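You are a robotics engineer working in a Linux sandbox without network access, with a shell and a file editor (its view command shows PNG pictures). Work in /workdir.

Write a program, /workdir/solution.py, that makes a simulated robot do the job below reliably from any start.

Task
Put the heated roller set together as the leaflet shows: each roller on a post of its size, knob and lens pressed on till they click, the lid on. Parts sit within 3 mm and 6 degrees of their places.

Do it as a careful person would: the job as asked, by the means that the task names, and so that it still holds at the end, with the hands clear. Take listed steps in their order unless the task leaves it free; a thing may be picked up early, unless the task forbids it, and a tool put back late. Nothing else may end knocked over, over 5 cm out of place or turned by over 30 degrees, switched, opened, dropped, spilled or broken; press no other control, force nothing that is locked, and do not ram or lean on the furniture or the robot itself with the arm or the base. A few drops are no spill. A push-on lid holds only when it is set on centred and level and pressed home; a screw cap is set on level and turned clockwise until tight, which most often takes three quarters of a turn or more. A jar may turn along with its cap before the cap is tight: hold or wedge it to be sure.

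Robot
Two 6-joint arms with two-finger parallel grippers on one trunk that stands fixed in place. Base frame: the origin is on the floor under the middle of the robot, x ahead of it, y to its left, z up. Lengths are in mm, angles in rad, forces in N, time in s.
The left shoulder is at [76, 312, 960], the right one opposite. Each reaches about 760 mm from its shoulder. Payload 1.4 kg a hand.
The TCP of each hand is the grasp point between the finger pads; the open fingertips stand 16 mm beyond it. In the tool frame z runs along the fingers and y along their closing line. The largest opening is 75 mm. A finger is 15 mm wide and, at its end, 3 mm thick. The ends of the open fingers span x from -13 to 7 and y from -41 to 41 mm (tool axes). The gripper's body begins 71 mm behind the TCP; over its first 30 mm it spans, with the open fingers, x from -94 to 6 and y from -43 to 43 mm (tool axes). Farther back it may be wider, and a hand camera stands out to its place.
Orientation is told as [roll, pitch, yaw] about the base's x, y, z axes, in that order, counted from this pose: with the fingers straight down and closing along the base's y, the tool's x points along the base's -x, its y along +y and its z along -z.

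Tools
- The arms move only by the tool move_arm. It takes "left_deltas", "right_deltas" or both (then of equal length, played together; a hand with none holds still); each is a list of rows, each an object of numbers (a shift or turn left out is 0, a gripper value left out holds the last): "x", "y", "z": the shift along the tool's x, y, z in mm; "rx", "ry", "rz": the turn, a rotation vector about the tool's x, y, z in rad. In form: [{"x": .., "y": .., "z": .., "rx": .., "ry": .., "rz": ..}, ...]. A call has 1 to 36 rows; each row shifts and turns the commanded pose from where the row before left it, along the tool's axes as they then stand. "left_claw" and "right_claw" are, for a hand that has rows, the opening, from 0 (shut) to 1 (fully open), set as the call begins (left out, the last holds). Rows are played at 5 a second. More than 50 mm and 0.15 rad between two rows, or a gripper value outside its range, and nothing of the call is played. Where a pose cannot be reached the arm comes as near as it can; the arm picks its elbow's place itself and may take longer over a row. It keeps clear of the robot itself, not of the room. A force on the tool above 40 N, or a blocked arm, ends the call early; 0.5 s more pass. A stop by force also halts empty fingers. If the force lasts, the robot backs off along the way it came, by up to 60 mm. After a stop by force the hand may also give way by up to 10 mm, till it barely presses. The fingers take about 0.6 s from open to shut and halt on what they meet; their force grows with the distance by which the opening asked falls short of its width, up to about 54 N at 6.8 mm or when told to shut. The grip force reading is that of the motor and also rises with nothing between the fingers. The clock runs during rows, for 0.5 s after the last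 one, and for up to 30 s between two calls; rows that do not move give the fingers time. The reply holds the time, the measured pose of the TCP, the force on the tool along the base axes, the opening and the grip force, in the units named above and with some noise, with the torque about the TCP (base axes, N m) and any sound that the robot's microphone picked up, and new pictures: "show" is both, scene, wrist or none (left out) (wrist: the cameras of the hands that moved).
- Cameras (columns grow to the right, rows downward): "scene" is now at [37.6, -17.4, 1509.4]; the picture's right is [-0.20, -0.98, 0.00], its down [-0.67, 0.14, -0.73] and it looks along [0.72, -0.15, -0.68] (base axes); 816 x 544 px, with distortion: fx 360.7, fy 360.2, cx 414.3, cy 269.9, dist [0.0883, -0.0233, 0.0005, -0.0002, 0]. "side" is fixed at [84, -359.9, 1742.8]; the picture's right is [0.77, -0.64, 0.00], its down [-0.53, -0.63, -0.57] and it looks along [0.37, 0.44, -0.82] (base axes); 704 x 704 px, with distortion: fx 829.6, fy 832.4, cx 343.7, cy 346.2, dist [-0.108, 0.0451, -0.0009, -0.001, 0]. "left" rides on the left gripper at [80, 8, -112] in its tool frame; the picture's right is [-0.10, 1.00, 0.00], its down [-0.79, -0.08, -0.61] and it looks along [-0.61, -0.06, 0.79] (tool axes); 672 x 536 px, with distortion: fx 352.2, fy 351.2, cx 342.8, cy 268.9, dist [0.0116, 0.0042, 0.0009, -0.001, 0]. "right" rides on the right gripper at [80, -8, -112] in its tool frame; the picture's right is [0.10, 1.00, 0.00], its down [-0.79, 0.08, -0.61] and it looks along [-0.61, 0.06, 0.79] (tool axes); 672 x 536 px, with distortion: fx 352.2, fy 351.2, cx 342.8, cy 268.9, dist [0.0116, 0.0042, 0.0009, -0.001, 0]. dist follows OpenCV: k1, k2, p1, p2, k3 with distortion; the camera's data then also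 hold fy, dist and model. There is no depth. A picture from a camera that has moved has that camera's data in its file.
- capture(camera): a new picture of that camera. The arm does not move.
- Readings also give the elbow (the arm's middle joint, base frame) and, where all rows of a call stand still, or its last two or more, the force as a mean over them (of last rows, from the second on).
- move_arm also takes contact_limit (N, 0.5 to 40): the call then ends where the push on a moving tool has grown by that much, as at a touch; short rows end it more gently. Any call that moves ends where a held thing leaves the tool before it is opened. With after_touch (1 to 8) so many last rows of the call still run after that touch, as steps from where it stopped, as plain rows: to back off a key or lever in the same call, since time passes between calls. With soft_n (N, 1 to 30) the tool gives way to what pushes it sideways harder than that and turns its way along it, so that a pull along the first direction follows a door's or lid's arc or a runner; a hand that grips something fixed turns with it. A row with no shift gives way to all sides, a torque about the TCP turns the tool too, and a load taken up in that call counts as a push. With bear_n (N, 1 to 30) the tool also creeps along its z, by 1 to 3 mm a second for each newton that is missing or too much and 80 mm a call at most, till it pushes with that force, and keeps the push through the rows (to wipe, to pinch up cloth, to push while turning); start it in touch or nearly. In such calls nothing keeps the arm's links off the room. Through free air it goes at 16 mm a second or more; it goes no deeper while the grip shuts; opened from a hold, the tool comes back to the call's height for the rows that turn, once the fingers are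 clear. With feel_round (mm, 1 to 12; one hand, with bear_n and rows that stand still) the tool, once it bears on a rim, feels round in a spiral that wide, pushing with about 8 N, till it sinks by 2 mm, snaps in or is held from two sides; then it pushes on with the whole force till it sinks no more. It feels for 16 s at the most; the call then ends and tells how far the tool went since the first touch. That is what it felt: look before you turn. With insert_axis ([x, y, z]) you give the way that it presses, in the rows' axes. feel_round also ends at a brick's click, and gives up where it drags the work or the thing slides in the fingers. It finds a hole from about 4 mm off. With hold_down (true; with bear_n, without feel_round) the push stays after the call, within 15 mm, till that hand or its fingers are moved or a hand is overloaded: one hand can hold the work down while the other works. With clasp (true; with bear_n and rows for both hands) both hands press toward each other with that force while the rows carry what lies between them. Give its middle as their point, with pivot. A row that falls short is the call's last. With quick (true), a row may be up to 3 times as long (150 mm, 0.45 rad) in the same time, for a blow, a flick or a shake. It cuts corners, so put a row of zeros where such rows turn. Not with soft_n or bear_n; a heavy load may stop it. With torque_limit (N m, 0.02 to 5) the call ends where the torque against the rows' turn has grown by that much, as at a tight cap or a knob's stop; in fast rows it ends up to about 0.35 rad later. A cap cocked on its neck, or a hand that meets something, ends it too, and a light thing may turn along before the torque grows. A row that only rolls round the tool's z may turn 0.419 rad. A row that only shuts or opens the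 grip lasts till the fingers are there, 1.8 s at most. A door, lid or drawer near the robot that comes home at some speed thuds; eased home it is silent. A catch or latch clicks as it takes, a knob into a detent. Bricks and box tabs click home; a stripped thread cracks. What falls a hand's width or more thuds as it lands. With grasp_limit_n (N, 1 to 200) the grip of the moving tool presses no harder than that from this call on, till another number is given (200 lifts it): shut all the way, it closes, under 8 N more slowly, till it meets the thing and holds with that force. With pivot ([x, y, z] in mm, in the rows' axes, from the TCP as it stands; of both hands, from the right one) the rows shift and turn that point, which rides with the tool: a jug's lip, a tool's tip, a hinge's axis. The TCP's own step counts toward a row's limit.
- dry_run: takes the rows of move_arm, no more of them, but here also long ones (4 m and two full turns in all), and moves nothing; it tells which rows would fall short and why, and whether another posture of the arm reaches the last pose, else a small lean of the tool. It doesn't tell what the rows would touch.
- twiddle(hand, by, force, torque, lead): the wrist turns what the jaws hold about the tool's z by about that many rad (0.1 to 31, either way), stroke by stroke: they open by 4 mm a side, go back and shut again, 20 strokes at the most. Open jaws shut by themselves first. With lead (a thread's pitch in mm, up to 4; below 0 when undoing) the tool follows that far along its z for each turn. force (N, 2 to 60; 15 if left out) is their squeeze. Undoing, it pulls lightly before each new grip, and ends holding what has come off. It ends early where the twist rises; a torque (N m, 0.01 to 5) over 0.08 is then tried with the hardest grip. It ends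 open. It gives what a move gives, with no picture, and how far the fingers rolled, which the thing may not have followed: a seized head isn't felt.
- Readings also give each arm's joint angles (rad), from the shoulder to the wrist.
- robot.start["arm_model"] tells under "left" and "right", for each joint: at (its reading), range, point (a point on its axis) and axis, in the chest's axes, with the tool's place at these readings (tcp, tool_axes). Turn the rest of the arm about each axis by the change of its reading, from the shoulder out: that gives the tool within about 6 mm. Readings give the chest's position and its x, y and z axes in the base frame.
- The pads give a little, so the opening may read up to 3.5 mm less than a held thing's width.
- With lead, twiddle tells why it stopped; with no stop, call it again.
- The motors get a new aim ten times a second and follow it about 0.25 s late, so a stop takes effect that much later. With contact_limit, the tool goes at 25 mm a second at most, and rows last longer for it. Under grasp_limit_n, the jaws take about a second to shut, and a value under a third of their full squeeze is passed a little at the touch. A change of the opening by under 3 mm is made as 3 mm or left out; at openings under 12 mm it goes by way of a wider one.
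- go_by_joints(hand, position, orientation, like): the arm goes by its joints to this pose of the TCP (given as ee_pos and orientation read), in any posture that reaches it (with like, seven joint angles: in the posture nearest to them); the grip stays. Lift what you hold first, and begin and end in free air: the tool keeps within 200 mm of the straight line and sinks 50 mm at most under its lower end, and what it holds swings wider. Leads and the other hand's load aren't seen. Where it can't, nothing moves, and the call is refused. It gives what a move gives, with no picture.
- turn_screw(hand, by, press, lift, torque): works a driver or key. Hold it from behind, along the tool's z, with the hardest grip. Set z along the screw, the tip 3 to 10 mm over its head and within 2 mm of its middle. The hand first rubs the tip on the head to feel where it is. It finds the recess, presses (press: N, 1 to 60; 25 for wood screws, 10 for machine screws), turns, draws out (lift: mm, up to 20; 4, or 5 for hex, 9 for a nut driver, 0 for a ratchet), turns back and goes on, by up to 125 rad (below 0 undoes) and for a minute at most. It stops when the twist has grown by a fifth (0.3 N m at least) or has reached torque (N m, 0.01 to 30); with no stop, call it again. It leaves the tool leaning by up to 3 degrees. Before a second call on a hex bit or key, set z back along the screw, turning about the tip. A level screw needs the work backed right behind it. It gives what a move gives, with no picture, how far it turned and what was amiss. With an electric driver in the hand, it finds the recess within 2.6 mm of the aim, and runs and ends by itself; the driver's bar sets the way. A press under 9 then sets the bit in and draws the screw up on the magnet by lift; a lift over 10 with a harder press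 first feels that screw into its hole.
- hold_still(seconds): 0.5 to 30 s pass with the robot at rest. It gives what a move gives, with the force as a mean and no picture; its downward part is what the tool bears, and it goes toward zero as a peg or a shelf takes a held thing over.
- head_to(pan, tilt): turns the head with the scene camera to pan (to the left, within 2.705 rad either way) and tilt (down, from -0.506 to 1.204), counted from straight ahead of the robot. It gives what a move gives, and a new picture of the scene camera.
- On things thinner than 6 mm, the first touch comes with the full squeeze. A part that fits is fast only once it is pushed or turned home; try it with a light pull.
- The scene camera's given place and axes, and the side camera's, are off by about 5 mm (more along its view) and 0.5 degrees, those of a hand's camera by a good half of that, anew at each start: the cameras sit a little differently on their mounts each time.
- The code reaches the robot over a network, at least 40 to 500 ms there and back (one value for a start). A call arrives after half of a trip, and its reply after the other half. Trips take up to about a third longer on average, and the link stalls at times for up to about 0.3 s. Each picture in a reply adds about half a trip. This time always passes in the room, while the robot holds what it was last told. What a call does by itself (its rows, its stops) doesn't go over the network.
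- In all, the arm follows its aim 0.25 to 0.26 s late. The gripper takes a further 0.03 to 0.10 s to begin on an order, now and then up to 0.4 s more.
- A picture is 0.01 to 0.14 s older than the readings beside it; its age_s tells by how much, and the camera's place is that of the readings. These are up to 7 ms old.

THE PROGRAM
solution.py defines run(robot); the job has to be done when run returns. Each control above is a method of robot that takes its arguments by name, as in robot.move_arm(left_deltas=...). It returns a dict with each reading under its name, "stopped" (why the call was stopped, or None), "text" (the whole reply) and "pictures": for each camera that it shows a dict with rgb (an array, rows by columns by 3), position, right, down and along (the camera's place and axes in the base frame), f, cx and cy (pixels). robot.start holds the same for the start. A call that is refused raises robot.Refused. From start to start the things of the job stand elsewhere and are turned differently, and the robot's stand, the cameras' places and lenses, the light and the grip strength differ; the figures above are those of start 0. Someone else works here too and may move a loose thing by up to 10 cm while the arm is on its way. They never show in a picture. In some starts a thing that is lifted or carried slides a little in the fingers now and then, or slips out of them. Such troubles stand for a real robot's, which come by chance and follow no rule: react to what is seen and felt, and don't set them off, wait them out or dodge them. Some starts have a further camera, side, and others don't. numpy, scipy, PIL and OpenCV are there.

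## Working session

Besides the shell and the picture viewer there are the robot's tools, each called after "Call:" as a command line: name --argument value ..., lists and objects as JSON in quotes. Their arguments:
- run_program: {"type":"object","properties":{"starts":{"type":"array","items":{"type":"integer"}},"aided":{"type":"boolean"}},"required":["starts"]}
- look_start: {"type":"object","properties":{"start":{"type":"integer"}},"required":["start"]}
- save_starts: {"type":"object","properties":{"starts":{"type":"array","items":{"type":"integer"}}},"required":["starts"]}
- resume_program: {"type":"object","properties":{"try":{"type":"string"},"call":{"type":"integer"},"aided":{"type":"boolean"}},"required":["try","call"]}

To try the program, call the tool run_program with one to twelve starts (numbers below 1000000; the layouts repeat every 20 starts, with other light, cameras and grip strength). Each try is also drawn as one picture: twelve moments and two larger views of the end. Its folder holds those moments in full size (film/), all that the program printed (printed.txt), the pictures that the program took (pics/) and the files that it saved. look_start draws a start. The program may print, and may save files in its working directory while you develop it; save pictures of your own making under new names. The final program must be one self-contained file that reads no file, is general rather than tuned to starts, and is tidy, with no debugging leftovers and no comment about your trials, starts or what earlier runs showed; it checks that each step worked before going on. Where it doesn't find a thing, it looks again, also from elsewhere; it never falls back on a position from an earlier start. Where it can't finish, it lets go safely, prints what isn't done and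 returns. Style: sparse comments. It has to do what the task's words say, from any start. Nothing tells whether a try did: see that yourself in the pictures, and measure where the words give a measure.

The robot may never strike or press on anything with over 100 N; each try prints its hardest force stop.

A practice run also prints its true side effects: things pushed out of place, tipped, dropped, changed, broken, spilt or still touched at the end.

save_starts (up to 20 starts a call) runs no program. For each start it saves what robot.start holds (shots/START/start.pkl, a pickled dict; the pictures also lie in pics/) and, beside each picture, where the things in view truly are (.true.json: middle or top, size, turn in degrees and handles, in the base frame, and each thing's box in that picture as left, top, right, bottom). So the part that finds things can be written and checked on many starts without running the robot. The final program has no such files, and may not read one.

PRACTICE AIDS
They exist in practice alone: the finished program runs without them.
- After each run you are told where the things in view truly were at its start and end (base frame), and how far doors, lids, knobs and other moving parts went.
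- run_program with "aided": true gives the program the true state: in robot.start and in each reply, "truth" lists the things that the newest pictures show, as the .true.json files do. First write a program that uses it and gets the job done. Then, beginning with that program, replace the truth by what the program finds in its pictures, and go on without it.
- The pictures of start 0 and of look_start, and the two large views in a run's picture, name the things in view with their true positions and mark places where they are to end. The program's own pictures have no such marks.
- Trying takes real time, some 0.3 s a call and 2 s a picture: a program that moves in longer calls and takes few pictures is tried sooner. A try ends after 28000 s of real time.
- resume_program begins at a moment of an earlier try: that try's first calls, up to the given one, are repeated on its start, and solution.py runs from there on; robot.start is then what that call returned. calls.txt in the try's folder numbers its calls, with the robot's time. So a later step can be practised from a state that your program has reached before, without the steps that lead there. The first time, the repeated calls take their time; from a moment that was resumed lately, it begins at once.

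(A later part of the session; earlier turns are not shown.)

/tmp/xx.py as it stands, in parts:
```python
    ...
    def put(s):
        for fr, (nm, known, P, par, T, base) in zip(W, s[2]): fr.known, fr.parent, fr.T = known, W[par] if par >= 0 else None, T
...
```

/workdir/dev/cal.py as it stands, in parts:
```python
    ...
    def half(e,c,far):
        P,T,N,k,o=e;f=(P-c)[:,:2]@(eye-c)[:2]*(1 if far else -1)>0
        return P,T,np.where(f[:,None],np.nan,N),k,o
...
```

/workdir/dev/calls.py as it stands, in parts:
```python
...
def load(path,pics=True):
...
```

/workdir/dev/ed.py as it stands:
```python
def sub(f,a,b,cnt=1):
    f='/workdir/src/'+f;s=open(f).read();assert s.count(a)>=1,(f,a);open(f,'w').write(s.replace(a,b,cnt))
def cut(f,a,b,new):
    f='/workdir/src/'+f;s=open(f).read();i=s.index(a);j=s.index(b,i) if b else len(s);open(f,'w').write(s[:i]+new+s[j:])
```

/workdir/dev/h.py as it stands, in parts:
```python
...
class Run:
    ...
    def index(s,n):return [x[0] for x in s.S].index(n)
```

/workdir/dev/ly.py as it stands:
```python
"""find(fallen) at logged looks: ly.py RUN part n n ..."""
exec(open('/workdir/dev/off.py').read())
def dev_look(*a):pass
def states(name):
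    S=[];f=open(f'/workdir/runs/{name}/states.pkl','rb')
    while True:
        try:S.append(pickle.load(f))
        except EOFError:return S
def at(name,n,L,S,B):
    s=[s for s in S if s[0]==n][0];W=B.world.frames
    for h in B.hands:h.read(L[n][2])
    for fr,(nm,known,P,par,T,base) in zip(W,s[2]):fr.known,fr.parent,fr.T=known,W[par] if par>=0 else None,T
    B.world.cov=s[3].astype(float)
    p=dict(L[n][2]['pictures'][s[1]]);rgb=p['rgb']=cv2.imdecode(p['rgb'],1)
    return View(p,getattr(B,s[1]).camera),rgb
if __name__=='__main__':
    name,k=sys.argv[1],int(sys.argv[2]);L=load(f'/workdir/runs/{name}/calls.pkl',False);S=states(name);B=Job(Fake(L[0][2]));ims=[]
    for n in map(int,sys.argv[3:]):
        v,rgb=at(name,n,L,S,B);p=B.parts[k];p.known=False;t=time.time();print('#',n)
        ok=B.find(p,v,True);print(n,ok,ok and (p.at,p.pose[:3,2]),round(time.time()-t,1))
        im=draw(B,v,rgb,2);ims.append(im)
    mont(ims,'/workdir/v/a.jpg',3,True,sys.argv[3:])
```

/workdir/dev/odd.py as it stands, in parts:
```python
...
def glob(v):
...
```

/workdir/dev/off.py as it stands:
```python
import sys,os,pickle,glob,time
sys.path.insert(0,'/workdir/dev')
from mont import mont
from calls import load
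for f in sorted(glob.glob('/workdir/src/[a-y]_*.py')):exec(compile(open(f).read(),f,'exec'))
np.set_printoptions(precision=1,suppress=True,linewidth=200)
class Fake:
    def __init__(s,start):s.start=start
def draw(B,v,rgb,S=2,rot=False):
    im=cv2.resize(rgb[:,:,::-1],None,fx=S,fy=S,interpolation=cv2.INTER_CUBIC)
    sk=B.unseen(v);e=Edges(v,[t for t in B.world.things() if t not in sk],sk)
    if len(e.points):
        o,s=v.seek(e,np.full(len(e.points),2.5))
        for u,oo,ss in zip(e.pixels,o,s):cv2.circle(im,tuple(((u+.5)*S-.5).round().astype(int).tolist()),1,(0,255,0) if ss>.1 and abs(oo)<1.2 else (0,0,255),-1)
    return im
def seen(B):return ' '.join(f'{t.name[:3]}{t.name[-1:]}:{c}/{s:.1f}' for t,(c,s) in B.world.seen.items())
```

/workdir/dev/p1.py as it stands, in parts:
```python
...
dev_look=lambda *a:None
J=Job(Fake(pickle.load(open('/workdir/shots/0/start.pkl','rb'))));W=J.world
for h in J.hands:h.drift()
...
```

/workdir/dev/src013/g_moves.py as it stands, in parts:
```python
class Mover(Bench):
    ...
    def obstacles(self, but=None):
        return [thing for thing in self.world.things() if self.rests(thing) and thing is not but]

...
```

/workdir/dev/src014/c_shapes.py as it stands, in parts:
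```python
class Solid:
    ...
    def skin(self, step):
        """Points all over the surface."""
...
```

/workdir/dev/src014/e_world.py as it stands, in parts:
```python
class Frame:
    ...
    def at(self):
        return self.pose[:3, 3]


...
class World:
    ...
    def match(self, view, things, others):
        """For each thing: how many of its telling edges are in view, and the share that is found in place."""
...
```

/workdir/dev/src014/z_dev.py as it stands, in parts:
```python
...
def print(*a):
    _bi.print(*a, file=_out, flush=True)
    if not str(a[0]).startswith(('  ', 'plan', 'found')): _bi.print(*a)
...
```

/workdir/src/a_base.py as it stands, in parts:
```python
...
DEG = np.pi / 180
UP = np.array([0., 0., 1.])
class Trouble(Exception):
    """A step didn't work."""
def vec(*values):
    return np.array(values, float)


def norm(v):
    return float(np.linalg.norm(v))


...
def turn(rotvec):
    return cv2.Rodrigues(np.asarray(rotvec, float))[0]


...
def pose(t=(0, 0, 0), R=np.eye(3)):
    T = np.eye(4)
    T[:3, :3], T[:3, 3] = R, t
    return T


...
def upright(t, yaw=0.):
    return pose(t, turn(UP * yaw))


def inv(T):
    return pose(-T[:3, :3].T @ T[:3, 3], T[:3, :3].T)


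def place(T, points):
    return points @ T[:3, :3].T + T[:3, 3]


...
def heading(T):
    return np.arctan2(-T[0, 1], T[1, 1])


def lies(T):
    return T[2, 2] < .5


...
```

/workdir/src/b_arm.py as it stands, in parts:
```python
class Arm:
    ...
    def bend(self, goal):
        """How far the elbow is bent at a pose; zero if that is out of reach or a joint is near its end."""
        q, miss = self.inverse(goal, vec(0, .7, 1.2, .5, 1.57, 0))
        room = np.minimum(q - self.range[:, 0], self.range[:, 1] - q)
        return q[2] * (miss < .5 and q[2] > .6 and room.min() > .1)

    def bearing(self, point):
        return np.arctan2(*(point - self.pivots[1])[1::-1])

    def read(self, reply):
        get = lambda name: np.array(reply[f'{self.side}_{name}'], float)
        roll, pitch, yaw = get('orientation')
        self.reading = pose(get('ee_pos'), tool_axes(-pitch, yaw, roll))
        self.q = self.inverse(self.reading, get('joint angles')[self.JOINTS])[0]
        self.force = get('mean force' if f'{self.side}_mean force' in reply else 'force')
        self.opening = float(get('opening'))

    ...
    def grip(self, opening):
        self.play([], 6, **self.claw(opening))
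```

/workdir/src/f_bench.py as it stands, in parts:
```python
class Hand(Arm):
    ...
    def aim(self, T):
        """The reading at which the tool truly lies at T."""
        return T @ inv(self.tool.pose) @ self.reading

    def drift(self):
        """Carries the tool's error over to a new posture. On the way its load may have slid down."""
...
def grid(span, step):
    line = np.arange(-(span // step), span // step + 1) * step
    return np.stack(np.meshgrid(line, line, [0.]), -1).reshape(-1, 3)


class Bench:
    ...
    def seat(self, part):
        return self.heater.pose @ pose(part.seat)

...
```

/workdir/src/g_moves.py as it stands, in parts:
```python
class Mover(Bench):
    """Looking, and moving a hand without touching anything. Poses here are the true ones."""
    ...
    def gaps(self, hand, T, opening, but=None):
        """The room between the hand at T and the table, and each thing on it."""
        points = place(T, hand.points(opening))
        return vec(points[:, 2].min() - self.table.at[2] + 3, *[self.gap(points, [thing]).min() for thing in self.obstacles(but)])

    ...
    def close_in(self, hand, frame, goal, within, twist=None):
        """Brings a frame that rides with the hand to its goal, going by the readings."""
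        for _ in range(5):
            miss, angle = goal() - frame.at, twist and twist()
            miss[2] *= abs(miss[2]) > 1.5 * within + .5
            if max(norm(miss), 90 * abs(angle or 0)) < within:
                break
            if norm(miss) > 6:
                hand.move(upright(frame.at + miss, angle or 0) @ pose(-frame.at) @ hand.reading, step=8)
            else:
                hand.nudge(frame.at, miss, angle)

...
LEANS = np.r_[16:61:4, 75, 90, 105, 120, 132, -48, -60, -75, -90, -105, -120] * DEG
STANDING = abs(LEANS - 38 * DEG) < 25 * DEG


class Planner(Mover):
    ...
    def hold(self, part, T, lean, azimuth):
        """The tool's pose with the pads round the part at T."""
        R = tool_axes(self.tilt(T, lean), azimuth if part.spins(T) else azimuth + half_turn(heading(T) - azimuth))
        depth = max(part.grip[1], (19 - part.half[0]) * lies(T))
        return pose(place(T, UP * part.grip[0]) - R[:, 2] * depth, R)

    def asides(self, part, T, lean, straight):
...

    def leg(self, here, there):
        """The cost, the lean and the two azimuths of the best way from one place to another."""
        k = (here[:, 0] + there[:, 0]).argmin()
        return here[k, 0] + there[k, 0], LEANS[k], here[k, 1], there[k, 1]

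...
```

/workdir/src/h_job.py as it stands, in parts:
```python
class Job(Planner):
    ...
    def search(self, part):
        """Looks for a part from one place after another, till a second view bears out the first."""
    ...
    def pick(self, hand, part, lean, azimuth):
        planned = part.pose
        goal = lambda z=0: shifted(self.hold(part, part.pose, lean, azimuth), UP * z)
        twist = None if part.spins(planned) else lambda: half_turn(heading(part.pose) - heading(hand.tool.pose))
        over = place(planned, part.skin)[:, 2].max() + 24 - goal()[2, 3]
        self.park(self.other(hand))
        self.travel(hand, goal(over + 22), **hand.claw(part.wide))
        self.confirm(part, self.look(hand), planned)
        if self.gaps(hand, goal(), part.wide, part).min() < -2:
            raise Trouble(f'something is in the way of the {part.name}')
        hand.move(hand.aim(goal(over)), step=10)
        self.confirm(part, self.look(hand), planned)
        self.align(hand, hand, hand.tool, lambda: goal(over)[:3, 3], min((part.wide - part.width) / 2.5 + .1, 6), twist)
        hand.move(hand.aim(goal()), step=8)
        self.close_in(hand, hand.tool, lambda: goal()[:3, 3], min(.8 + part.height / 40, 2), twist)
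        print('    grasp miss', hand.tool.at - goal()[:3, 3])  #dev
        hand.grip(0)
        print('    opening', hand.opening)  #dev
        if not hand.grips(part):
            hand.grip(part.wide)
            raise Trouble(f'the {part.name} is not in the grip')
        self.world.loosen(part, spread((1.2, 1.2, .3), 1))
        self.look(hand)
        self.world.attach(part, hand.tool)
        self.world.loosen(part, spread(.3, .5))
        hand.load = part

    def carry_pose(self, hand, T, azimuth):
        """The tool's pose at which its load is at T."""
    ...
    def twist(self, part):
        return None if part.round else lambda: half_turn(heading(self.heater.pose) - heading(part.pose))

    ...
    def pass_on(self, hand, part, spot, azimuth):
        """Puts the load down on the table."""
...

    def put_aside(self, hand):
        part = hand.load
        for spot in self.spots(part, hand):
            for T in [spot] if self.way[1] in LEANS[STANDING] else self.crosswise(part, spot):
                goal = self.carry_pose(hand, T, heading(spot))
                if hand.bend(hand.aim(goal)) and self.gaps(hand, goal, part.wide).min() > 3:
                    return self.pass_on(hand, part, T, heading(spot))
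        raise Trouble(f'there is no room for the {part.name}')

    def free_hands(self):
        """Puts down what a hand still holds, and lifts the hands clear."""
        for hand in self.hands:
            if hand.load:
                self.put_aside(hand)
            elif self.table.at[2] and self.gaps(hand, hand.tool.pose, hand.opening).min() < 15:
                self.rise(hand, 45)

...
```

```bash
cd /workdir; cp -r src dev/src022; python3 - <<'EOF'
exec(open('dev/ed.py').read())
f='g_moves.py'
cut(f,"    def leg(self, here, there):",None,'''    def spots(self, part, *hands, beyond=-12):
        """Free places on the table, among those where things have stood; the handiest first."""
        hull = ConvexHull(self.footprints)
        points = grid(400, 15) + (*self.footprints.mean(0), self.table.at[2])
        points = points[(points[:, :2] @ hull.equations[:, :2].T + hull.equations[:, 2]).max(1) < beyond]
        foot = part.skin[part.skin[:, 2] < 3] + UP * 10
        for point in sorted(points, key=lambda point: sum(norm(point - hand.pivots[1]) ** 2 for hand in hands)):
            T = upright(point, np.mean([hand.bearing(point) for hand in (hands[0], *hands)]))
            if self.gap(place(T, foot), self.obstacles(part)).min() > (35 if part.round else 15):
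                yield T

    def beds(self, part, *hands):
        """Places to lay a fallen part on: crosswise before one hand, which can then raise it, or in line for both."""
        for spot in itertools.islice(self.spots(part, *hands, beyond=30), 0, 12, 5):
            for aside in (0, 180) if hands[1:] else (-105, -90, 90, 105):
                yield spot @ pose(R=turn(UP * aside * DEG)) @ part.on_side

    def plan(self, part):
        """The first leg of the best way to the seat: the lean, the azimuths at both ends, the hand, and the
        spot if the leg ends on the table."""
        places = [part.pose, self.seat(part)]
        holds = lambda T, opening=part.wide: [self.holds(hand, part, T, opening) for hand in self.hands]
        table = np.array([holds(places[0]), holds(places[1], min(part.width + 7, 75))])
        taker = self.hands[table[1, :, :, 0].min(1).argmin()]
        giver = self.hands[table[0, :, :, 0][:, STANDING].min(1).argmin()]
        stages = [[], itertools.islice(self.spots(part, taker, giver), 0, 18, 3)]
        if lies(part.pose):
            stages += [self.beds(part, *hands) for hands in ([self.left], [self.right], self.hands)]
        for stage, spots in enumerate(stages):
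            for spot in spots:
                places, table = places + [spot], np.vstack([table, [holds(spot)]])
            legs = table[:, None, ..., 0] + table[..., 0] + HANDLING
            rest = np.where(np.arange(len(places)) == 1, 0, np.inf)
            for _ in range(4):
                rest = np.minimum(rest, (legs.min((2, 3)) + rest).min(1))
            if rest[0] < (np.inf if stage else table[:2, ..., 0].min((1, 2)).sum() + 2 * HANDLING):
                break
        else:
            raise Trouble(f'no hand can take the {part.name} to its place')
        end, k, lean = np.unravel_index((legs[0] + rest[:, None, None]).argmin(), legs[0].shape)
        print('plan', part.name, self.hands[k].side, round(rest[0], 1), vec(LEANS[lean], *table[[0, end], k, lean, 1]) / DEG, end > 1 and (places[end][:3, 3], round(heading(places[end]) / DEG)))  #dev
        return LEANS[lean], *table[[0, end], k, lean, 1], self.hands[k], places[end] if end > 1 else None
''')
sub(f,"STANDING = abs(LEANS - 38 * DEG) < 25 * DEG\n","STANDING = abs(LEANS - 38 * DEG) < 25 * DEG\nHANDLING = 2.5  # what it costs to take a part up once more\n")
f='h_job.py'
cut(f,"    def put_aside(self, hand):","    def free_hands",'''    def put_aside(self, hand):
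        part = hand.load
        for T in self.spots(part, hand) if self.way[1] in LEANS[STANDING] else self.beds(part, hand):
            goal = self.carry_pose(hand, T, heading(T))
            if hand.bend(hand.aim(goal)) and self.gaps(hand, goal, part.wide).min() > 3:
                return self.pass_on(hand, part, T, heading(T))
        raise Trouble(f'there is no room for the {part.name}')

''')
EOF
cd dev; python3 p1.py | head -24
cat > p4.py <<'EOF'
"""coverage of the planner for lying parts"""
from off import *
dev_look=lambda *a:None
J=Job(Fake(pickle.load(open('/workdir/shots/0/start.pkl','rb'))));W=J.world
for h in J.hands:h.drift()
W.put(J.table,None,pose(UP*748),0);W.put(J.heater,J.table,pose((638,160,0)),0)
XY=[(503,257),(503,187),(503,119),(503,55),(503,-45),(503,-103),(503,-197),(563,-200),(553,-140),(661,-110)]
for p,xy in zip(J.parts,XY):W.put(p,J.table,pose((*xy,0)),0)
J.footprints=np.vstack([place(t.pose,t.solids[0].corners) for t in J.obstacles()])[:,:2]
def setup(k):
    order=[1,0,3,2,4,5,6,7,8,9]
    for i,p in enumerate(J.parts):
        W.put(p,J.heater,pose(p.seat),0) if i<k else W.put(p,J.table,pose((*XY[order[i]],0)),0)
    return J.parts[k],vec(*XY[order[k]],0)
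def chain(p):
    out=[]
    for _ in range(6):
        try:l,a,b,h,spot=J.plan(p)
        except Trouble:
            why=[np.isfinite(J.holds(h,p,p.pose,p.wide)[:,0]).sum() for h in J.hands]
            return out+['FAIL',why]
        out.append(f'{h.side[0]}{l/DEG:.0f}')
        if spot is None:return out
        W.put(p,J.table,inv(J.table.pose)@spot,0)
    return out+['LOOP']
if __name__=='__main__':
    import builtins;print=lambda *a:None
    g=np.random.default_rng(int(sys.argv[1]))
    for n in range(int(sys.argv[2])):
        k=int(g.integers(6));p,o=setup(k)
        while 1:
            yaw=g.uniform(-180,180);c=o+turn(UP*yaw*DEG)@(g.uniform(10,40),0,0)+np.r_[g.normal(0,15,2),0]
            W.put(p,J.table,upright(c,yaw*DEG)@p.on_side,0)
            if c[0]>440 and J.gap(place(p.pose,p.skin),J.obstacles(p)).min()>0:break
        gap=J.gap(place(p.pose,p.skin),J.obstacles(p)).min()
        t=time.time();builtins.print(k,c[:2].round(),round(yaw),'gap',round(gap),chain(p),round(time.time()-t),flush=True)
EOF
(timeout 500 python3 p4.py 1 14 > /tmp/p4a.txt &  timeout 500 python3 p4.py 2 14 > /tmp/p4b.txt; wait); cat /tmp/p4a.txt /tmp/p4b.txt
```

```text
[ 76.6 311.6 960.3] [ 286.6  361.6 1010. ]
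plan large roller left 3.2 [48.  -7.3 -7.8] False
   t 1.8
plan large roller left 2.6 [ 32.  -16.3  -8.7] False
   t 1.3
plan medium roller left 3.5 [ 48.  -24.3  -2.4] False
   t 1.6
plan medium roller left 3.0 [ 36.  -31.   -3.7] False
   t 1.7
plan small roller left 3.7 [ 52.  -39.9  -6.3] False
   t 2.1
plan small roller left 3.2 [ 40.  -44.2   2. ] False
   t 1.9
plan pin cup left 4.8 [ 56. -50.  24.] False
   t 2.7
plan lens right 6.9 [24.  12.8 36.4] (array([509.3,   7.9, 748. ]), -11)
   t 10.4
plan lens left 4.4 [ 20.  -35.1  -8.8] False
   t 3.5
plan knob right 4.5 [48.  19.7 39.6] False
   t 4.7
plan lid right 8.2 [ 48.    0.  -18.2] (array([539.3, -82.1, 748. ]), -18)
   t 4.3
plan lid left 3.8 [ 48.  -18.2  -0. ] False
plan medium roller right 11.0 [ 56.  162.2  37.6] (array([509.3,  22.9, 748. ]), -10)
plan medium roller left 3.5 [ 48.  -33.7  -2.4] False
2 [470.  73.] 162 gap 24 ['r56', 'l48'] 5
plan medium roller right 12.0 [-48.    9.9  59.3] (array([480.3, 229.9, 763.5]), -121)
plan medium roller left 7.5 [  60.  -120.7   -3.7] False
3 [479. 102.] -170 gap 41 ['r-48', 'l60'] 20
plan medium roller left 13.9 [120.  -70.8  81. ] (array([474.4, 216.9, 763.5]), 81)
plan medium roller left 7.2 [60.  81.  -2.4] False
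2 [511.  28.] -71 gap 27 ['l120', 'l60'] 18
4 [502. -77.] -5 gap 3 ['FAIL', [np.int64(0), np.int64(0)]] 39
plan large roller left 13.2 [132.  -80.3  81. ] (array([474.4, 216.9, 767. ]), 81)
plan large roller left 6.7 [60.  81.  -8.7] False
1 [509. 274.] -80 gap 22 ['l132', 'l60'] 16
plan medium roller right 12.0 [-48.   14.3  59.3] (array([480.3, 229.9, 763.5]), -121)
plan medium roller left 7.5 [  60.  -120.7   -3.7] False
3 [453. 115.] -166 gap 60 ['r-48', 'l60'] 18
2 [485.  63.] 127 gap 17 ['FAIL', [np.int64(0), np.int64(0)]] 34
plan medium roller left 12.9 [-75.  -64.9  85. ] (array([467. , 309.2, 763.5]), -95)
plan medium roller left 7.2 [ 60.  -95.   -3.7] False
3 [495. 134.] 115 gap 32 ['l-75', 'l60'] 16
plan medium roller left 7.1 [  60.  -111.1   -3.7] False
3 [482. 121.] -111 gap 46 ['l60'] 3
plan small roller right 10.9 [ 60.  135.6  36.4] (array([509.3,   7.9, 748. ]), -11)
plan small roller left 3.7 [ 52.  -35.1  -6.3] False
4 [481. -27.] 136 gap 33 ['r60', 'l52'] 7
plan small roller right 16.8 [105.   79.2 119.6] (array([ 494.8, -109.4,  760.5]), 120)
plan small roller right 10.1 [ 60.  119.6  36.4] (array([509.3,   7.9, 748. ]), -11)
plan small roller left 3.1 [ 36.  -35.1  -8. ] False
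5 [513. -76.] 79 gap 33 ['r105', 'r60', 'l36'] 34
plan medium roller left 14.0 [132.   50.2 -99. ] (array([484.2, 278.9, 763.5]), -99)
plan medium roller left 7.2 [ 60.  -99.   -3.7] False
3 [500. 149.] 50 gap 23 ['l132', 'l60'] 15
0 [496. 205.] 142 gap 8 ['FAIL', [np.int64(0), np.int64(0)]] 18
2 [515.  45.] 58 gap 10 ['FAIL', [np.int64(0), np.int64(0)]] 37
plan small roller right 13.4 [-48.  107.5  59.3] (array([480.3, 229.9, 760.5]), -121)
plan small roller left 7.6 [  60.  -120.7    2. ] False
5 [ 477. -109.] -73 gap 42 ['r-48', 'l60'] 24
plan large roller left 6.9 [60.  82.3 -8.7] False
1 [517. 277.] 82 gap 20 ['l60'] 3
1 [511. 251.] 22 gap 7 ['FAIL', [np.int64(0), np.int64(0)]] 37
plan medium roller left 12.5 [-75.  -39.2  70. ] (array([475.1, 307.4, 763.5]), -110)
plan medium roller left 7.5 [  60.  -110.    -3.7] False
3 [462. 152.] 141 gap 58 ['l-75', 'l60'] 21
plan large roller left 12.5 [105.   69.8  81. ] (array([474.4, 216.9, 767. ]), 81)
plan large roller left 6.7 [60.  81.  -8.7] False
1 [485. 282.] 70 gap 52 ['l105', 'l60'] 17
2 [491.  78.] 138 gap 8 ['FAIL', [np.int64(0), np.int64(0)]] 38
2 [514.  52.] 6 gap 9 ['FAIL', [np.int64(0), np.int64(0)]] 36
plan medium roller left 12.3 [-75.  -38.8  70. ] (array([475.1, 307.4, 763.5]), -110)
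plan medium roller left 7.4 [  60.  -110.    -2.4] False
2 [469.  57.] 141 gap 39 ['l-75', 'l60'] 17
plan large roller right 11.9 [-48.   13.9  57.3] (array([481.3, 214.3, 767. ]), -123)
plan large roller left 7.7 [  52.  -122.7   -7.8] False
0 [452. 182.] -166 gap 36 ['r-48', 'l52'] 11
plan small roller left 12.8 [-75.  -59.3 -84. ] (array([482.6, 216.7, 760.5]), 96)
plan small roller left 7.6 [60.  96.  -6.3] False
4 [507.   9.] 121 gap 50 ['l-75', 'l60'] 22
0 [512. 205.] 37 gap 7 ['FAIL', [np.int64(0), np.int64(0)]] 17
plan small roller left 7.7 [  60.  -144.2   -6.3] False
4 [447. -41.] -144 gap 59 ['l60'] 6
plan medium roller left 12.3 [-75.  -22.6  70. ] (array([475.1, 307.4, 763.5]), -110)
plan medium roller left 7.5 [  60.  -110.    -3.7] False
3 [462. 139.] 157 gap 57 ['l-75', 'l60'] 19
plan medium roller left 15.0 [132.   19.8 -99. ] (array([484.2, 278.9, 763.5]), -99)
plan medium roller left 7.2 [ 60.  -99.   -3.7] False
3 [509. 112.] 20 gap 10 ['l132', 'l60'] 17
```

```bash
cd /workdir; python3 - <<'EOF'
exec(open('dev/ed.py').read())
f='g_moves.py'
sub(f,"""        depth = max(part.grip[1], (19 - part.half[0]) * lies(T))
        return pose(place(T, UP * part.grip[0]) - R[:, 2] * depth, R)
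""","""        height = part.grip[0] if lean in LEANS[STANDING] else part.height / 2
        depth = max(part.grip[1], (19 - part.half[0]) * lies(T))
        return pose(place(T, UP * height) - R[:, 2] * depth, R)
""")
sub(f,"        if lies(part.pose):\n            stages","        if lies(part.pose) and table[0].min() < np.inf:\n            stages")
EOF
cd dev; (timeout 560 python3 p4.py 1 14 > /tmp/p4a.txt &  timeout 560 python3 p4.py 2 14 > /tmp/p4b.txt; wait); cat /tmp/p4a.txt /tmp/p4b.txt | grep -v plan
```

```text
2 [470.  73.] 162 gap 24 ['r56', 'l48'] 6
3 [479. 102.] -170 gap 41 ['r-48', 'l60'] 17
2 [511.  28.] -71 gap 27 ['l120', 'l60'] 16
4 [502. -77.] -5 gap 3 ['FAIL', [np.int64(0), np.int64(0)]] 7
1 [509. 274.] -80 gap 22 ['l120', 'l60'] 15
3 [453. 115.] -166 gap 60 ['r-48', 'l60'] 17
2 [485.  63.] 127 gap 17 ['FAIL', [np.int64(0), np.int64(0)]] 5
3 [495. 134.] 115 gap 32 ['l-75', 'l60'] 19
3 [482. 121.] -111 gap 46 ['l60'] 3
4 [481. -27.] 136 gap 33 ['r60', 'l52'] 9
5 [513. -76.] 79 gap 33 ['r105', 'r60', 'l36'] 36
3 [500. 149.] 50 gap 23 ['l105', 'l60'] 18
0 [496. 205.] 142 gap 8 ['l-90', 'l52'] 13
2 [515.  45.] 58 gap 10 ['r120', 'l105', 'l60'] 44
5 [ 477. -109.] -73 gap 42 ['l132', 'l60'] 22
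1 [517. 277.] 82 gap 20 ['l60'] 2
1 [511. 251.] 22 gap 7 ['l105', 'l60'] 15
3 [462. 152.] 141 gap 58 ['l-75', 'l60'] 17
1 [485. 282.] 70 gap 52 ['l105', 'l60'] 15
2 [491.  78.] 138 gap 8 ['FAIL', [np.int64(0), np.int64(0)]] 5
2 [514.  52.] 6 gap 9 ['l120', 'l60'] 16
2 [469.  57.] 141 gap 39 ['l-75', 'l60'] 21
0 [452. 182.] -166 gap 36 ['l-75', 'l52'] 10
4 [507.   9.] 121 gap 50 ['l-60', 'l60'] 23
0 [512. 205.] 37 gap 7 ['FAIL', [np.int64(0), np.int64(0)]] 4
4 [447. -41.] -144 gap 59 ['l60'] 7
3 [462. 139.] 157 gap 57 ['l-75', 'l60'] 21
3 [509. 112.] 20 gap 10 ['l105', 'l60'] 17
```

```bash
cd /workdir; cat dev/slides2.py; python3 dev/slides2.py runs/022_* 2>&1 | tail -40
```

```text
import sys,pickle,numpy as np
np.set_printoptions(precision=1,suppress=True,linewidth=200)
for d in sys.argv[1:]:
    S=[];f=open(d+'/states.pkl','rb')
    while True:
        try:S.append(pickle.load(f))
        except EOFError:break
    out=[]
    for k in range(1,len(S)):
        n,side,F,cov,loads=S[k]
        for l in loads:
            if l:
                P=F[l][2];tool=F[F[l][3]][2];P0=S[k-1][2][l][2];tool0=S[k-1][2][F[l][3]][2]
                a=(np.linalg.inv(P)@tool)[:3,3];b=(np.linalg.inv(P0)@tool0)[:3,3]
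                if np.linalg.norm(a-b)>1.8:out.append(f'#{n} {F[l][0][:3]}{a-b}')
    print(d[5:],' '.join(out))
022_start0 
022_start13 
022_start3 
022_start8 
```

```bash
cd /workdir; python3 - <<'EOF'
import re,glob,numpy as np
n=0
for f in sorted(glob.glob('runs/01[34]_*/log.txt')+glob.glob('runs/022_*/log.txt')):
    o=[]
    for l in open(f):
        m=re.search(r'look #(\d+).*\| err \[(.*)\] tilt (\d+)/([\d.]+)',l)
        if m:
            n+=1;e=np.array(m[2].split(),float)
            if abs(e).max()>3.2 or 3<abs(float(m[3])-float(m[4]))<100:o.append(f'#{m[1]} {e} {m[3]}/{m[4]}')
    if o:print(f[5:-8],len(o),o[:5])
print(n)
EOF
```

```text
013_start11 3 ['#16 [-2.9 15.7  1.8] 1/0.5', '#62 [3.5 0.6 0.1] 0/1.3', '#281 [ -2.2 -12.    1.9] 2/1.8']
013_start12 1 ['#134 [-1.6 -1.2  7.9] 3/2.4']
013_start14 6 ['#131 [6.  4.6 0.2] 1/0.8', '#221 [ 8.3  5.5 -4.9] 1/9.4', '#226 [ 8.5  6.6 -3.5] 8/0.6', '#230 [ 9.   5.7 -2.7] 9/0.2', '#235 [ 8.4  5.9 -3.2] 9/0.6']
013_start15 1 ['#16 [ -1.6 -10.5   3.8] 0/0.6']
013_start16 2 ['#16 [-2.8  5.7  0.6] 0/0.3', '#157 [32.9 34.7  1.6] 1/0.8']
013_start17 1 ['#16 [-0.7  0.3  3.8] 1/0.9']
013_start18 4 ['#222 [ 6.8  9.6 -3.9] 0/7.6', '#227 [11.5 11.4 -3.1] 6/0.8', '#232 [11.4 10.7 -2.7] 6/1.0', '#235 [10.9 11.3 -3.4] 7/0.8']
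013_start19 1 ['#255 [ 1.2 -4.7  2. ] 2/1.4']
013_start8 4 ['#16 [-0.9  0.   3.4] 1/1.8', '#224 [10.6 11.7 -4.9] 1/19.7', '#228 [12.6 12.9 -0.1] 19/1.1', '#232 [12.9 13.3  0. ] 19/1.1']
013_start9 4 ['#17 [3.1 9.  1.6] 0/1.1', '#216 [ 9.2 11.3 -5.4] 0/9.4', '#219 [ 9.1 11.6 -3.8] 9/0.5', '#221 [10.3 11.2 -3.3] 9/0.8']
014_start21 1 ['#272 [ 0.5  1.8 -3.9] 3/2.9']
014_start24 3 ['#149 [1.3 2.1 0.1] 4/0.2', '#151 [0.6 1.7 0.9] 4/0.8', '#155 [0.4 1.1 0.8] 4/0.7']
014_start26 1 ['#169 [ 5.2  0.8 -2. ] 1/0.8']
014_start28 1 ['#227 [ 3.5  3.  -2.1] 2/0.7']
014_start30 1 ['#262 [ 3.3  1.2 -0.4] 1/1.5']
022_start0 3 ['#90 [-5.8  3.4  2.5] 0/0.3', '#447 [ 3.6 -2.6 -1.1] 178/0.6', '#461 [ 4.  -1.9 -0.8] 179/1.1']
022_start13 1 ['#30 [-1.7  0.5  3.6] 1/0.4']
832
```

```bash
cd /workdir; python3 - <<'EOF'
exec(open('dev/ed.py').read())
f='h_job.py'
sub(f,"""        hand.grip(0)
        print('    opening'""","""        if norm(hand.tool.at - goal()[:3, 3]) > 7:
            raise Trouble(f'the fingers do not get round the {part.name}')
        hand.grip(0)
        print('    opening'""")
f='g_moves.py'
sub(f,"""        for _ in range(5):
            miss, angle = goal() - frame.at, twist and twist()
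            miss[2] *= abs(miss[2]) > 1.5 * within + .5
            if max(norm(miss), 90 * abs(angle or 0)) < within:
                break
            if norm(miss) > 6:
""","""        for step in range(5):
            miss, angle = goal() - frame.at, twist and twist()
            miss[2] *= abs(miss[2]) > 1.5 * within + .5
            if max(norm(miss), 90 * abs(angle or 0)) < within or norm(miss) > 6 and step > 2:
                break
            if norm(miss) > 6:
""")
EOF
grep -h "grasp miss" runs/014_*/log.txt runs/022_*/log.txt | python3 -c "
import sys,numpy as np
e=np.array([np.linalg.norm(np.array(l.split('[')[1].split(']')[0].split(),float)) for l in sys.stdin]);print(len(e),np.sort(e)[-8:])"
cat > dev/slide.py <<'EOF'


_travel, _SLID = Mover.travel, set()
def _sliding(self, hand, goal, **options):
    part = hand.load
    _travel(self, hand, goal, **options)
    if part and (part, hand) not in _SLID:
        _SLID.add((part, hand))
        g = np.random.default_rng(int(abs(self.robot.start['left_ee_pos'][0]) * 10) + self.parts.index(part))
        c = place(part.T, UP * part.grip[0]); t = g.choice([-8, 8]) * DEG * (1 if part.round else .6)
        part.T = pose(c, turn((0, t, 0))) @ pose(-c) @ part.T @ pose(UP * (5 if part.height > 30 else 2.5))
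        print('  SLIDE', part.name, round(t / DEG))
Mover.travel = _sliding
EOF
dev/mk.sh dev/slide.py
```

```text
226 [ 2.88097206  3.03809151  3.14642654  3.26955654  3.35857112  3.71214224
  3.75366488 13.92012931]
```

Call:
run_program --starts '[2,9]' --aided true

```text
start 2: the program ran to its end; ended at 956 s after 503 calls; force stops 0; side effects: none; picture: runs/024_start2/film.png
truly, at the start (base frame, mm): large roller middle [503.0, 257.0, 779.0], turned 180.0 degrees; large roller middle [503.0, 187.0, 779.0], turned 180.0 degrees; medium roller middle [503.0, 119.0, 779.0], turned 180.0 degrees; medium roller middle [503.0, 55.0, 779.0], turned 180.0 degrees; small roller middle [503.0, -45.0, 779.0], turned 180.0 degrees; small roller middle [503.0, -103.0, 779.0], turned 180.0 degrees; pin cup middle [503.0, -197.0, 774.0], turned 180.0 degrees; roller lid middle [661.0, -110.0, 793.0], turned -90.0 degrees; heat knob middle [553.0, -140.0, 757.0], turned 180.0 degrees; lamp lens middle [563.0, -200.0, 758.0], turned 180.0 degrees; hair towel middle [576.0, 576.0, 763.0], its own corners [[556.0, 567.0, 745.0], [682.0, 479.0, 748.0], [667.0, 660.0, 745.0], [465.0, 712.0, 745.0]], 33% lying open
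truly, at the end (base frame, mm): large roller middle [623.0, 228.0, 815.0], turned 179.0 degrees; large roller middle [683.0, 228.0, 815.0], turned -170.0 degrees; medium roller middle [624.0, 177.0, 815.0], turned -159.0 degrees; medium roller middle [684.0, 178.0, 815.0], turned -151.0 degrees; small roller middle [683.0, 134.0, 815.0], turned -147.0 degrees; small roller middle [624.0, 133.0, 815.0], turned -134.0 degrees; pin cup middle [654.0, 90.0, 810.0], turned -105.0 degrees; roller lid middle [654.0, 159.0, 829.0], turned -89.0 degrees; heat knob middle [573.0, 100.0, 793.0], turned -158.0 degrees; lamp lens middle [573.0, 235.0, 794.0], turned -129.0 degrees; hair towel middle [576.0, 576.0, 763.0], its own corners [[556.0, 567.0, 745.0], [682.0, 479.0, 748.0], [667.0, 660.0, 745.0], [465.0, 712.0, 745.0]], 33% lying open
The roller set is put together.
calls 503 clock 955.8 real 1850 cpu 130

start 9: the program ran to its end; ended at 374 s after 221 calls; force stops 0; side effects: hr medium0 is still touched; picture: runs/024_start9/film.png
truly, at the start (base frame, mm): large roller middle [503.0, 257.0, 779.0], turned 180.0 degrees; large roller middle [503.0, 187.0, 779.0], turned 180.0 degrees; medium roller middle [503.0, 119.0, 779.0], turned 180.0 degrees; medium roller middle [503.0, 55.0, 779.0], turned 180.0 degrees; small roller middle [503.0, -45.0, 779.0], turned 180.0 degrees; small roller middle [503.0, -103.0, 779.0], turned 180.0 degrees; pin cup middle [503.0, -197.0, 774.0], turned 180.0 degrees; roller lid middle [661.0, -110.0, 793.0], turned -90.0 degrees; heat knob middle [553.0, -140.0, 757.0], turned 180.0 degrees; lamp lens middle [563.0, -200.0, 758.0], turned 180.0 degrees; green work board middle [575.0, 25.0,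 744.0], turned -90.0 degrees; roller heater middle [638.0, 160.0, 791.0], turned -90.0 degrees
truly, at the end (base frame, mm): large roller middle [624.0, 228.0, 815.0], turned 179.0 degrees; large roller middle [685.0, 228.0, 815.0], turned -173.0 degrees; medium roller middle [684.0, 178.0, 859.0], turned -159.0 degrees; medium roller middle [503.0, 55.0, 779.0], turned 180.0 degrees; small roller middle [503.0, -45.0, 779.0], turned 180.0 degrees; small roller middle [503.0, -103.0, 779.0], turned 180.0 degrees; pin cup middle [503.0, -197.0, 774.0], turned 180.0 degrees; roller lid middle [661.0, -110.0, 793.0], turned -90.0 degrees; heat knob middle [553.0, -140.0, 757.0], turned 180.0 degrees; lamp lens middle [563.0, -200.0, 758.0], turned 180.0 degrees; roller heater middle [638.0, 160.0, 791.0], turned -90.0 degrees; roller leaflet middle [889.0, 75.0, 873.0], turned -89.0 degrees; green work board middle [575.0, 25.0, 744.0], turned -90.0 degrees; hair towel middle [576.0, 576.0, 763.0], its own corners [[556.0, 567.0, 745.0], [682.0, 479.0, 748.0], [667.0, 660.0, 745.0], [465.0, 712.0, 745.0]], 33% lying open
Trying again: the medium roller does not go in.
Stopped: there is no room for the medium roller.
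The hands could not be cleared: there is no room for the medium roller.
Not done: medium roller, medium roller, small roller, small roller, pin cup, lens, knob, lid.
calls 221 clock 374.4 real 865 cpu 35
```

```bash
cd /workdir; grep -n "SLIDE\|err \|threaded\|down\|Trying\|^plan" runs/024_start9/log.txt | sed 's/look \(#[0-9]*\).*\(hea:[0-9./]*\)\?.*|/\1/' | cut -c1-120 | head -70; echo; grep "SLIDE\|err \|threaded\|down\|Trying" runs/024_start2/log.txt | sed 's/look \(#[0-9]*\).*|/\1/' | cut -c1-100 | awk '/SLIDE/{c=0} {c++; if(c<6)print}'
```

```text
3:plan large roller left 3.2 [ 44.  -13.7  -6.2] False
10:  SLIDE large roller 8
11:    #16 err [-3.1  1.1  1. ] tilt 1/8.6
12:    #24 err [-4.3  0.7  0.9] tilt 8/0.5
14:    #28 err [-3.5  1.   0.8] tilt 11/2.7
16:    #33 err [-4.2  0.4  1.2] tilt 11/2.9
18:    #35 err [-3.5  0.9  1. ] tilt 11/2.7
21:    threaded [ 9.9 -1.2 51.5]
22:    #41 err [-2.4  0.3  0.2] tilt 9/0.7
25:    threaded [14.9 -2.3 51.3]
26:    #47 err [-1.5  0.3  1.2] tilt 9/0.6
29:    threaded [10.9 -1.4 50.8]
30:    #53 err [-1.5  0.8  0.1] tilt 10/0.7
33:    threaded [11.  -1.7 51. ]
34:    #59 err [-1.1  0.9  0.1] tilt 9/0.2
37:    threaded [14.8 -1.2 52.7]
38:    #68 err [-1.4  0.5  0.7] tilt 7/2.0
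40:    #70 err [-1.8 -0.1  0.8] tilt 8/1.4
43:    threaded [-1.9  0.1 40.9]
44:    down [1.6 0.4 2. ] [-0.1 -0. ] [-0.1  0.   1.4]
48:plan large roller left 2.6 [32.  -3.9 -5.8] False
55:  SLIDE large roller 8
56:    #87 err [-3.7  1.1  1.2] tilt 0/8.8
57:    #90 err [-3.2  0.2  0.3] tilt 9/0.2
59:    #96 err [-3.   0.9  0.7] tilt 8/0.5
61:    #99 err [-3.   0.7 -0.1] tilt 9/0.6
64:    threaded [10.2  0.5 50.8]
65:    #106 err [-1.2  1.1  0.6] tilt 2/2.0
67:    #110 err [-0.8  0.4  0.8] tilt 1/1.5
70:    threaded [-1.7  0.6 32.7]
71:    down [-2.7  1.1 -2.5] [ 0.5 -0.1] [-0.7  0.6  5.7]
75:plan medium roller left 3.4 [ 48.  -21.5   0.1] False
82:  SLIDE medium roller -8
83:    #128 err [0.6 1.  8.8] tilt 0/8.2
84:    #136 err [1.  0.  9.6] tilt 5/2.5
86:    #140 err [0.4 0.4 9.4] tilt 5/2.2
88:    #146 err [-1.6  0.4  9.8] tilt 1/1.3
91:    threaded [-1.7  0.9 40.5]
92:    down [-2.7  1.8  6.4] [ 0.4 -0.2] [-1.   0.1  3.2]
93:    #155 err [-0.4  0.6  8.8] tilt 0/1.7
95:    #159 err [-0.7  0.3  9.5] tilt 0/1.9
98:    threaded [-3.5  1.1 36.3]
99:    down [-2.7  1.6  5.7] [ 1.2 -0.6] [-4.3  0.8  2.7]
100:    #170 err [1.1 0.1 9. ] tilt 1/2.1
102:    #176 err [0.5 0.7 9.4] tilt 1/2.2
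104:    #182 err [ 0.2 -0.   8.9] tilt 4/2.8
106:    #188 err [0.2 0.  9.2] tilt 3/2.1
109:    threaded [-2.2  0.5 33.7]
110:    down [ 2.  -1.   7.6] [-0.9  0. ] [-0.1 -0.7  6.7]
111:    #196 err [ 0.3 -0.2  8.3] tilt 1/0.7
114:    threaded [ 1.8 -0.8 37.7]
115:    down [0.5 0.4 5.5] [-0.6  0.1] [ 2.4 -0.7  6.7]
116:    #205 err [0.4 0.1 8.4] tilt 2/1.5
118:    #207 err [ 0.3 -0.1  8.3] tilt 2/1.4
121:    threaded [-1.9  0.1 28.8]
122:    down [0.5 0.2 6.9] [-0.3 -0. ] [ 0.4 -0.6  6.3]
123:    #215 err [0.3 0.  8.4] tilt 1/0.2
126:    threaded [ 2.1 -0.4 28.2]
127:    down [-0.2 -0.8  4.8] [-0.4  0.1] [ 0.7 -0.2  6.6]
128:Trying again: the medium roller does not go in.

  SLIDE large roller -8
    #16 err [ 1.7 -0.1  5. ] tilt 1/7.6
    #21 err [ 1.3 -0.2  2.2] tilt 6/1.8
    #27 err [1.6 0.  2.5] tilt 4/3.0
    #30 err [ 1.4 -0.2  2.2] tilt 5/2.6
  SLIDE large roller -8
    #61 err [1.5 0.2 3.8] tilt 0/7.8
    #64 err [ 2.8 -0.1  3.9] tilt 7/0.9
    #70 err [ 2.6 -0.6  4. ] tilt 7/0.8
    #76 err [1.4 0.1 3.8] tilt 7/1.5
  SLIDE medium roller 8
    #111 err [-3.1  0.3  0.4] tilt 0/8.2
    #114 err [-3.2  0.  -0.2] tilt 8/0.2
    #119 err [-2.6  0.3 -0.4] tilt 8/0.4
    threaded [ 9.  -1.3 49.3]
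  SLIDE medium roller 8
    #173 err [-2.1  0.6  1.9] tilt 0/8.9
    #176 err [-2.4  0.4  1.4] tilt 9/0.5
    #178 err [-1.9  1.   1.4] tilt 9/0.1
    threaded [13.9 -2.7 47.8]
  SLIDE small roller -8
    #218 err [-0.1 -0.2  6.4] tilt 0/8.2
    #224 err [ 1.1 -0.1  7.1] tilt 8/0.8
    #230 err [ 0.9 -0.1  6.9] tilt 7/1.2
    #236 err [0.1 0.2 6.9] tilt 5/1.8
  SLIDE small roller 8
    #277 err [-3.1 -0.2  1.2] tilt 1/9.9
    #280 err [-2.   0.7  0.4] tilt 8/0.8
    #282 err [-2.6  0.6  0.6] tilt 8/0.5
    threaded [ 9.8 -1.2 43.2]
  SLIDE pin cup -8
    #321 err [1.2 1.5 0.3] tilt 1/6.6
    #326 err [ 1.   1.4 -0.7] tilt 8/1.1
    down [1.9 0.8 0.1] [-0.3  0.3] [-4.5  3.2  1.5]
  SLIDE lens 8
    #347 err [-0.3  0.   0.2] tilt 0/8.1
    down [-7.   0.7 -0.8] [0.8 0.1] [-0.5 -0.1  3.3]
  SLIDE lens 8
    #363 err [ 1.7  0.1 -1. ] tilt 1/8.1
    #366 err [ 1.6 -0.6 -0.8] tilt 7/0.2
    down [-0.6 -1.  -1. ] [-0.3  0.1] [ 1.7 -0.1  5.3]
  SLIDE knob 8
    #398 err [ 0.9  1.9 -1.7] tilt 1/6.3
    #402 err [ 0.6  1.4 -1.8] tilt 7/0.6
    #405 err [ 0.3  1.8 -2. ] tilt 7/1.1
    down [-1.9 -0.4  0.4] [0.5 0.1] [0.6 1.3 1.8]
  SLIDE lid -5
    #436 err [ 4.2 -0.5  1.8] tilt 2/3.2
    down [3.2 2.3 2.9] [-1.1  0.1] [-0.8 -0.2  3.2]
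  SLIDE lid -5
    #458 err [-1.2  0.2  2. ] tilt 1/2.5
    #465 err [0.  0.2 1.1] tilt 4/1.6
    #471 err [-0.3  0.2  2. ] tilt 4/1.8
    #476 err [ 0.1 -0.1 -0.1] tilt 3/1.4
```

```bash
cd /workdir; cat > dev/sl3.py <<'EOF'
"""pre-fit match of a held part: picture-to-picture"""
exec(open('/workdir/dev/ly.py').read().split("if __name__")[0])
for name in sys.argv[1:]:
    L=load(f'/workdir/runs/{name}/calls.pkl',False);S=states(name);B=Job(Fake(L[0][2]));W=B.world;out=[];last={}
    for a,b in zip(S,S[1:]):
        k=b[1]=='right';l=b[4][k]
        if not l or a[1]!=b[1]:continue
        v,rgb=at(name,b[0],L,S,B);h=B.hands[k];p=W.frames[l];F=W.frames
        cam=F.index(h.camera);rel=inv(a[2][cam][2])@a[2][l][2]
        post=W.match(v,[p],h.pieces).get(p,(0,0))
        p.T=inv(h.tool.pose)@h.camera.pose@rel
        pre=W.match(v,[p],h.pieces).get(p,(0,0))
        out.append((b[0],p.name[:3],pre[0],pre[1],post[1]))
    r=np.array([o[3] for o in out]);print(name,len(out),'median',np.median(r).round(2),' '.join(f'#{n}{m}:{c}/{x:.2f}/{y:.2f}' for n,m,c,x,y in out if x<.55 or x<y-.15),flush=True)
EOF
(python3 dev/sl3.py 014_start2{0,1,2,3,4,5,6} 022_start8 024_start9 > /tmp/a.txt & python3 dev/sl3.py 014_start2{7,8,9} 014_start3{0,1} 022_start{0,3,13} > /tmp/b.txt; wait); cat /tmp/a.txt /tmp/b.txt
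```

```text
014_start20 22 median 0.74 #153len:23/0.48/0.65 #171len:18/0.44/0.61 #173len:18/0.72/0.88 #217kno:47/0.70/0.89
014_start21 28 median 0.76 #158pin:84/0.55/0.58 #178len:25/0.44/0.56 #231kno:50/0.70/0.96
014_start22 23 median 0.73 #143pin:105/0.53/0.53 #167len:19/0.47/0.68 #184len:22/0.50/0.52 #216kno:44/0.55/0.51 #218kno:45/0.53/0.56
014_start23 29 median 0.72 #171len:19/0.47/0.58 #259kno:45/0.51/0.74
014_start24 27 median 0.7 #149pin:95/0.23/0.46 #151pin:96/0.33/0.46 #155pin:96/0.54/0.64 #171len:20/0.55/0.75 #187len:21/0.48/0.73 #270kno:43/0.21/0.21
014_start25 13 median 0.65 #57med:113/0.52/0.61
014_start26 29 median 0.75 #54med:105/0.61/0.81 #169len:22/0.55/0.62 #187len:18/0.61/0.93 #230kno:46/0.46/0.50 #232kno:46/0.59/0.76
022_start8 21 median 0.74 #237pin:97/0.58/0.78 #280len:21/0.52/0.52 #296len:21/0.43/0.48
024_start9 31 median 0.43 #24lar:124/0.45/0.49 #28lar:118/0.48/0.52 #33lar:116/0.52/0.53 #35lar:114/0.52/0.52 #41lar:113/0.53/0.48 #47lar:132/0.47/0.48 #53lar:128/0.51/0.46 #59lar:132/0.48/0.51 #68lar:131/0.51/0.52 #70lar:130/0.50/0.51 #90lar:128/0.30/0.32 #96lar:129/0.30/0.30 #99lar:129/0.33/0.33 #106lar:129/0.37/0.84 #136med:108/0.34/0.37 #140med:110/0.38/0.38 #146med:110/0.40/0.40 #155med:110/0.43/0.45 #159med:105/0.43/0.43 #170med:103/0.42/0.42 #176med:103/0.42/0.41 #182med:103/0.41/0.40 #188med:103/0.39/0.39 #196med:103/0.39/0.40 #205med:106/0.37/0.41 #207med:107/0.41/0.41 #215med:107/0.40/0.40
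014_start27 27 median 0.7 #178len:24/0.42/0.43
014_start28 28 median 0.68 #161len:24/0.54/0.67 #225kno:48/0.52/0.62 #227kno:48/0.54/0.53
014_start29 24 median 0.71 #175len:23/0.43/0.57 #195len:17/0.59/0.87 #251kno:46/0.52/0.57
014_start30 24 median 0.75 #155len:26/0.58/0.73 #171len:24/0.50/0.54
014_start31 25 median 0.73 #209kno:46/0.43/0.59
022_start0 87 median 0.88 #301len:16/0.44/0.60 #342len:21/0.52/0.64 #400kno:39/0.54/0.59 #403kno:37/0.51/0.46 #411kno:39/0.44/0.58
022_start3 14 median 0.67 #445len:23/0.52/0.64 #533kno:42/0.52/0.51 #536kno:41/0.51/0.49 #538kno:43/0.51/0.51
022_start13 22 median 0.7 #241pin:75/0.48/0.61 #304len:25/0.52/0.54 #357kno:52/0.40/0.71
```

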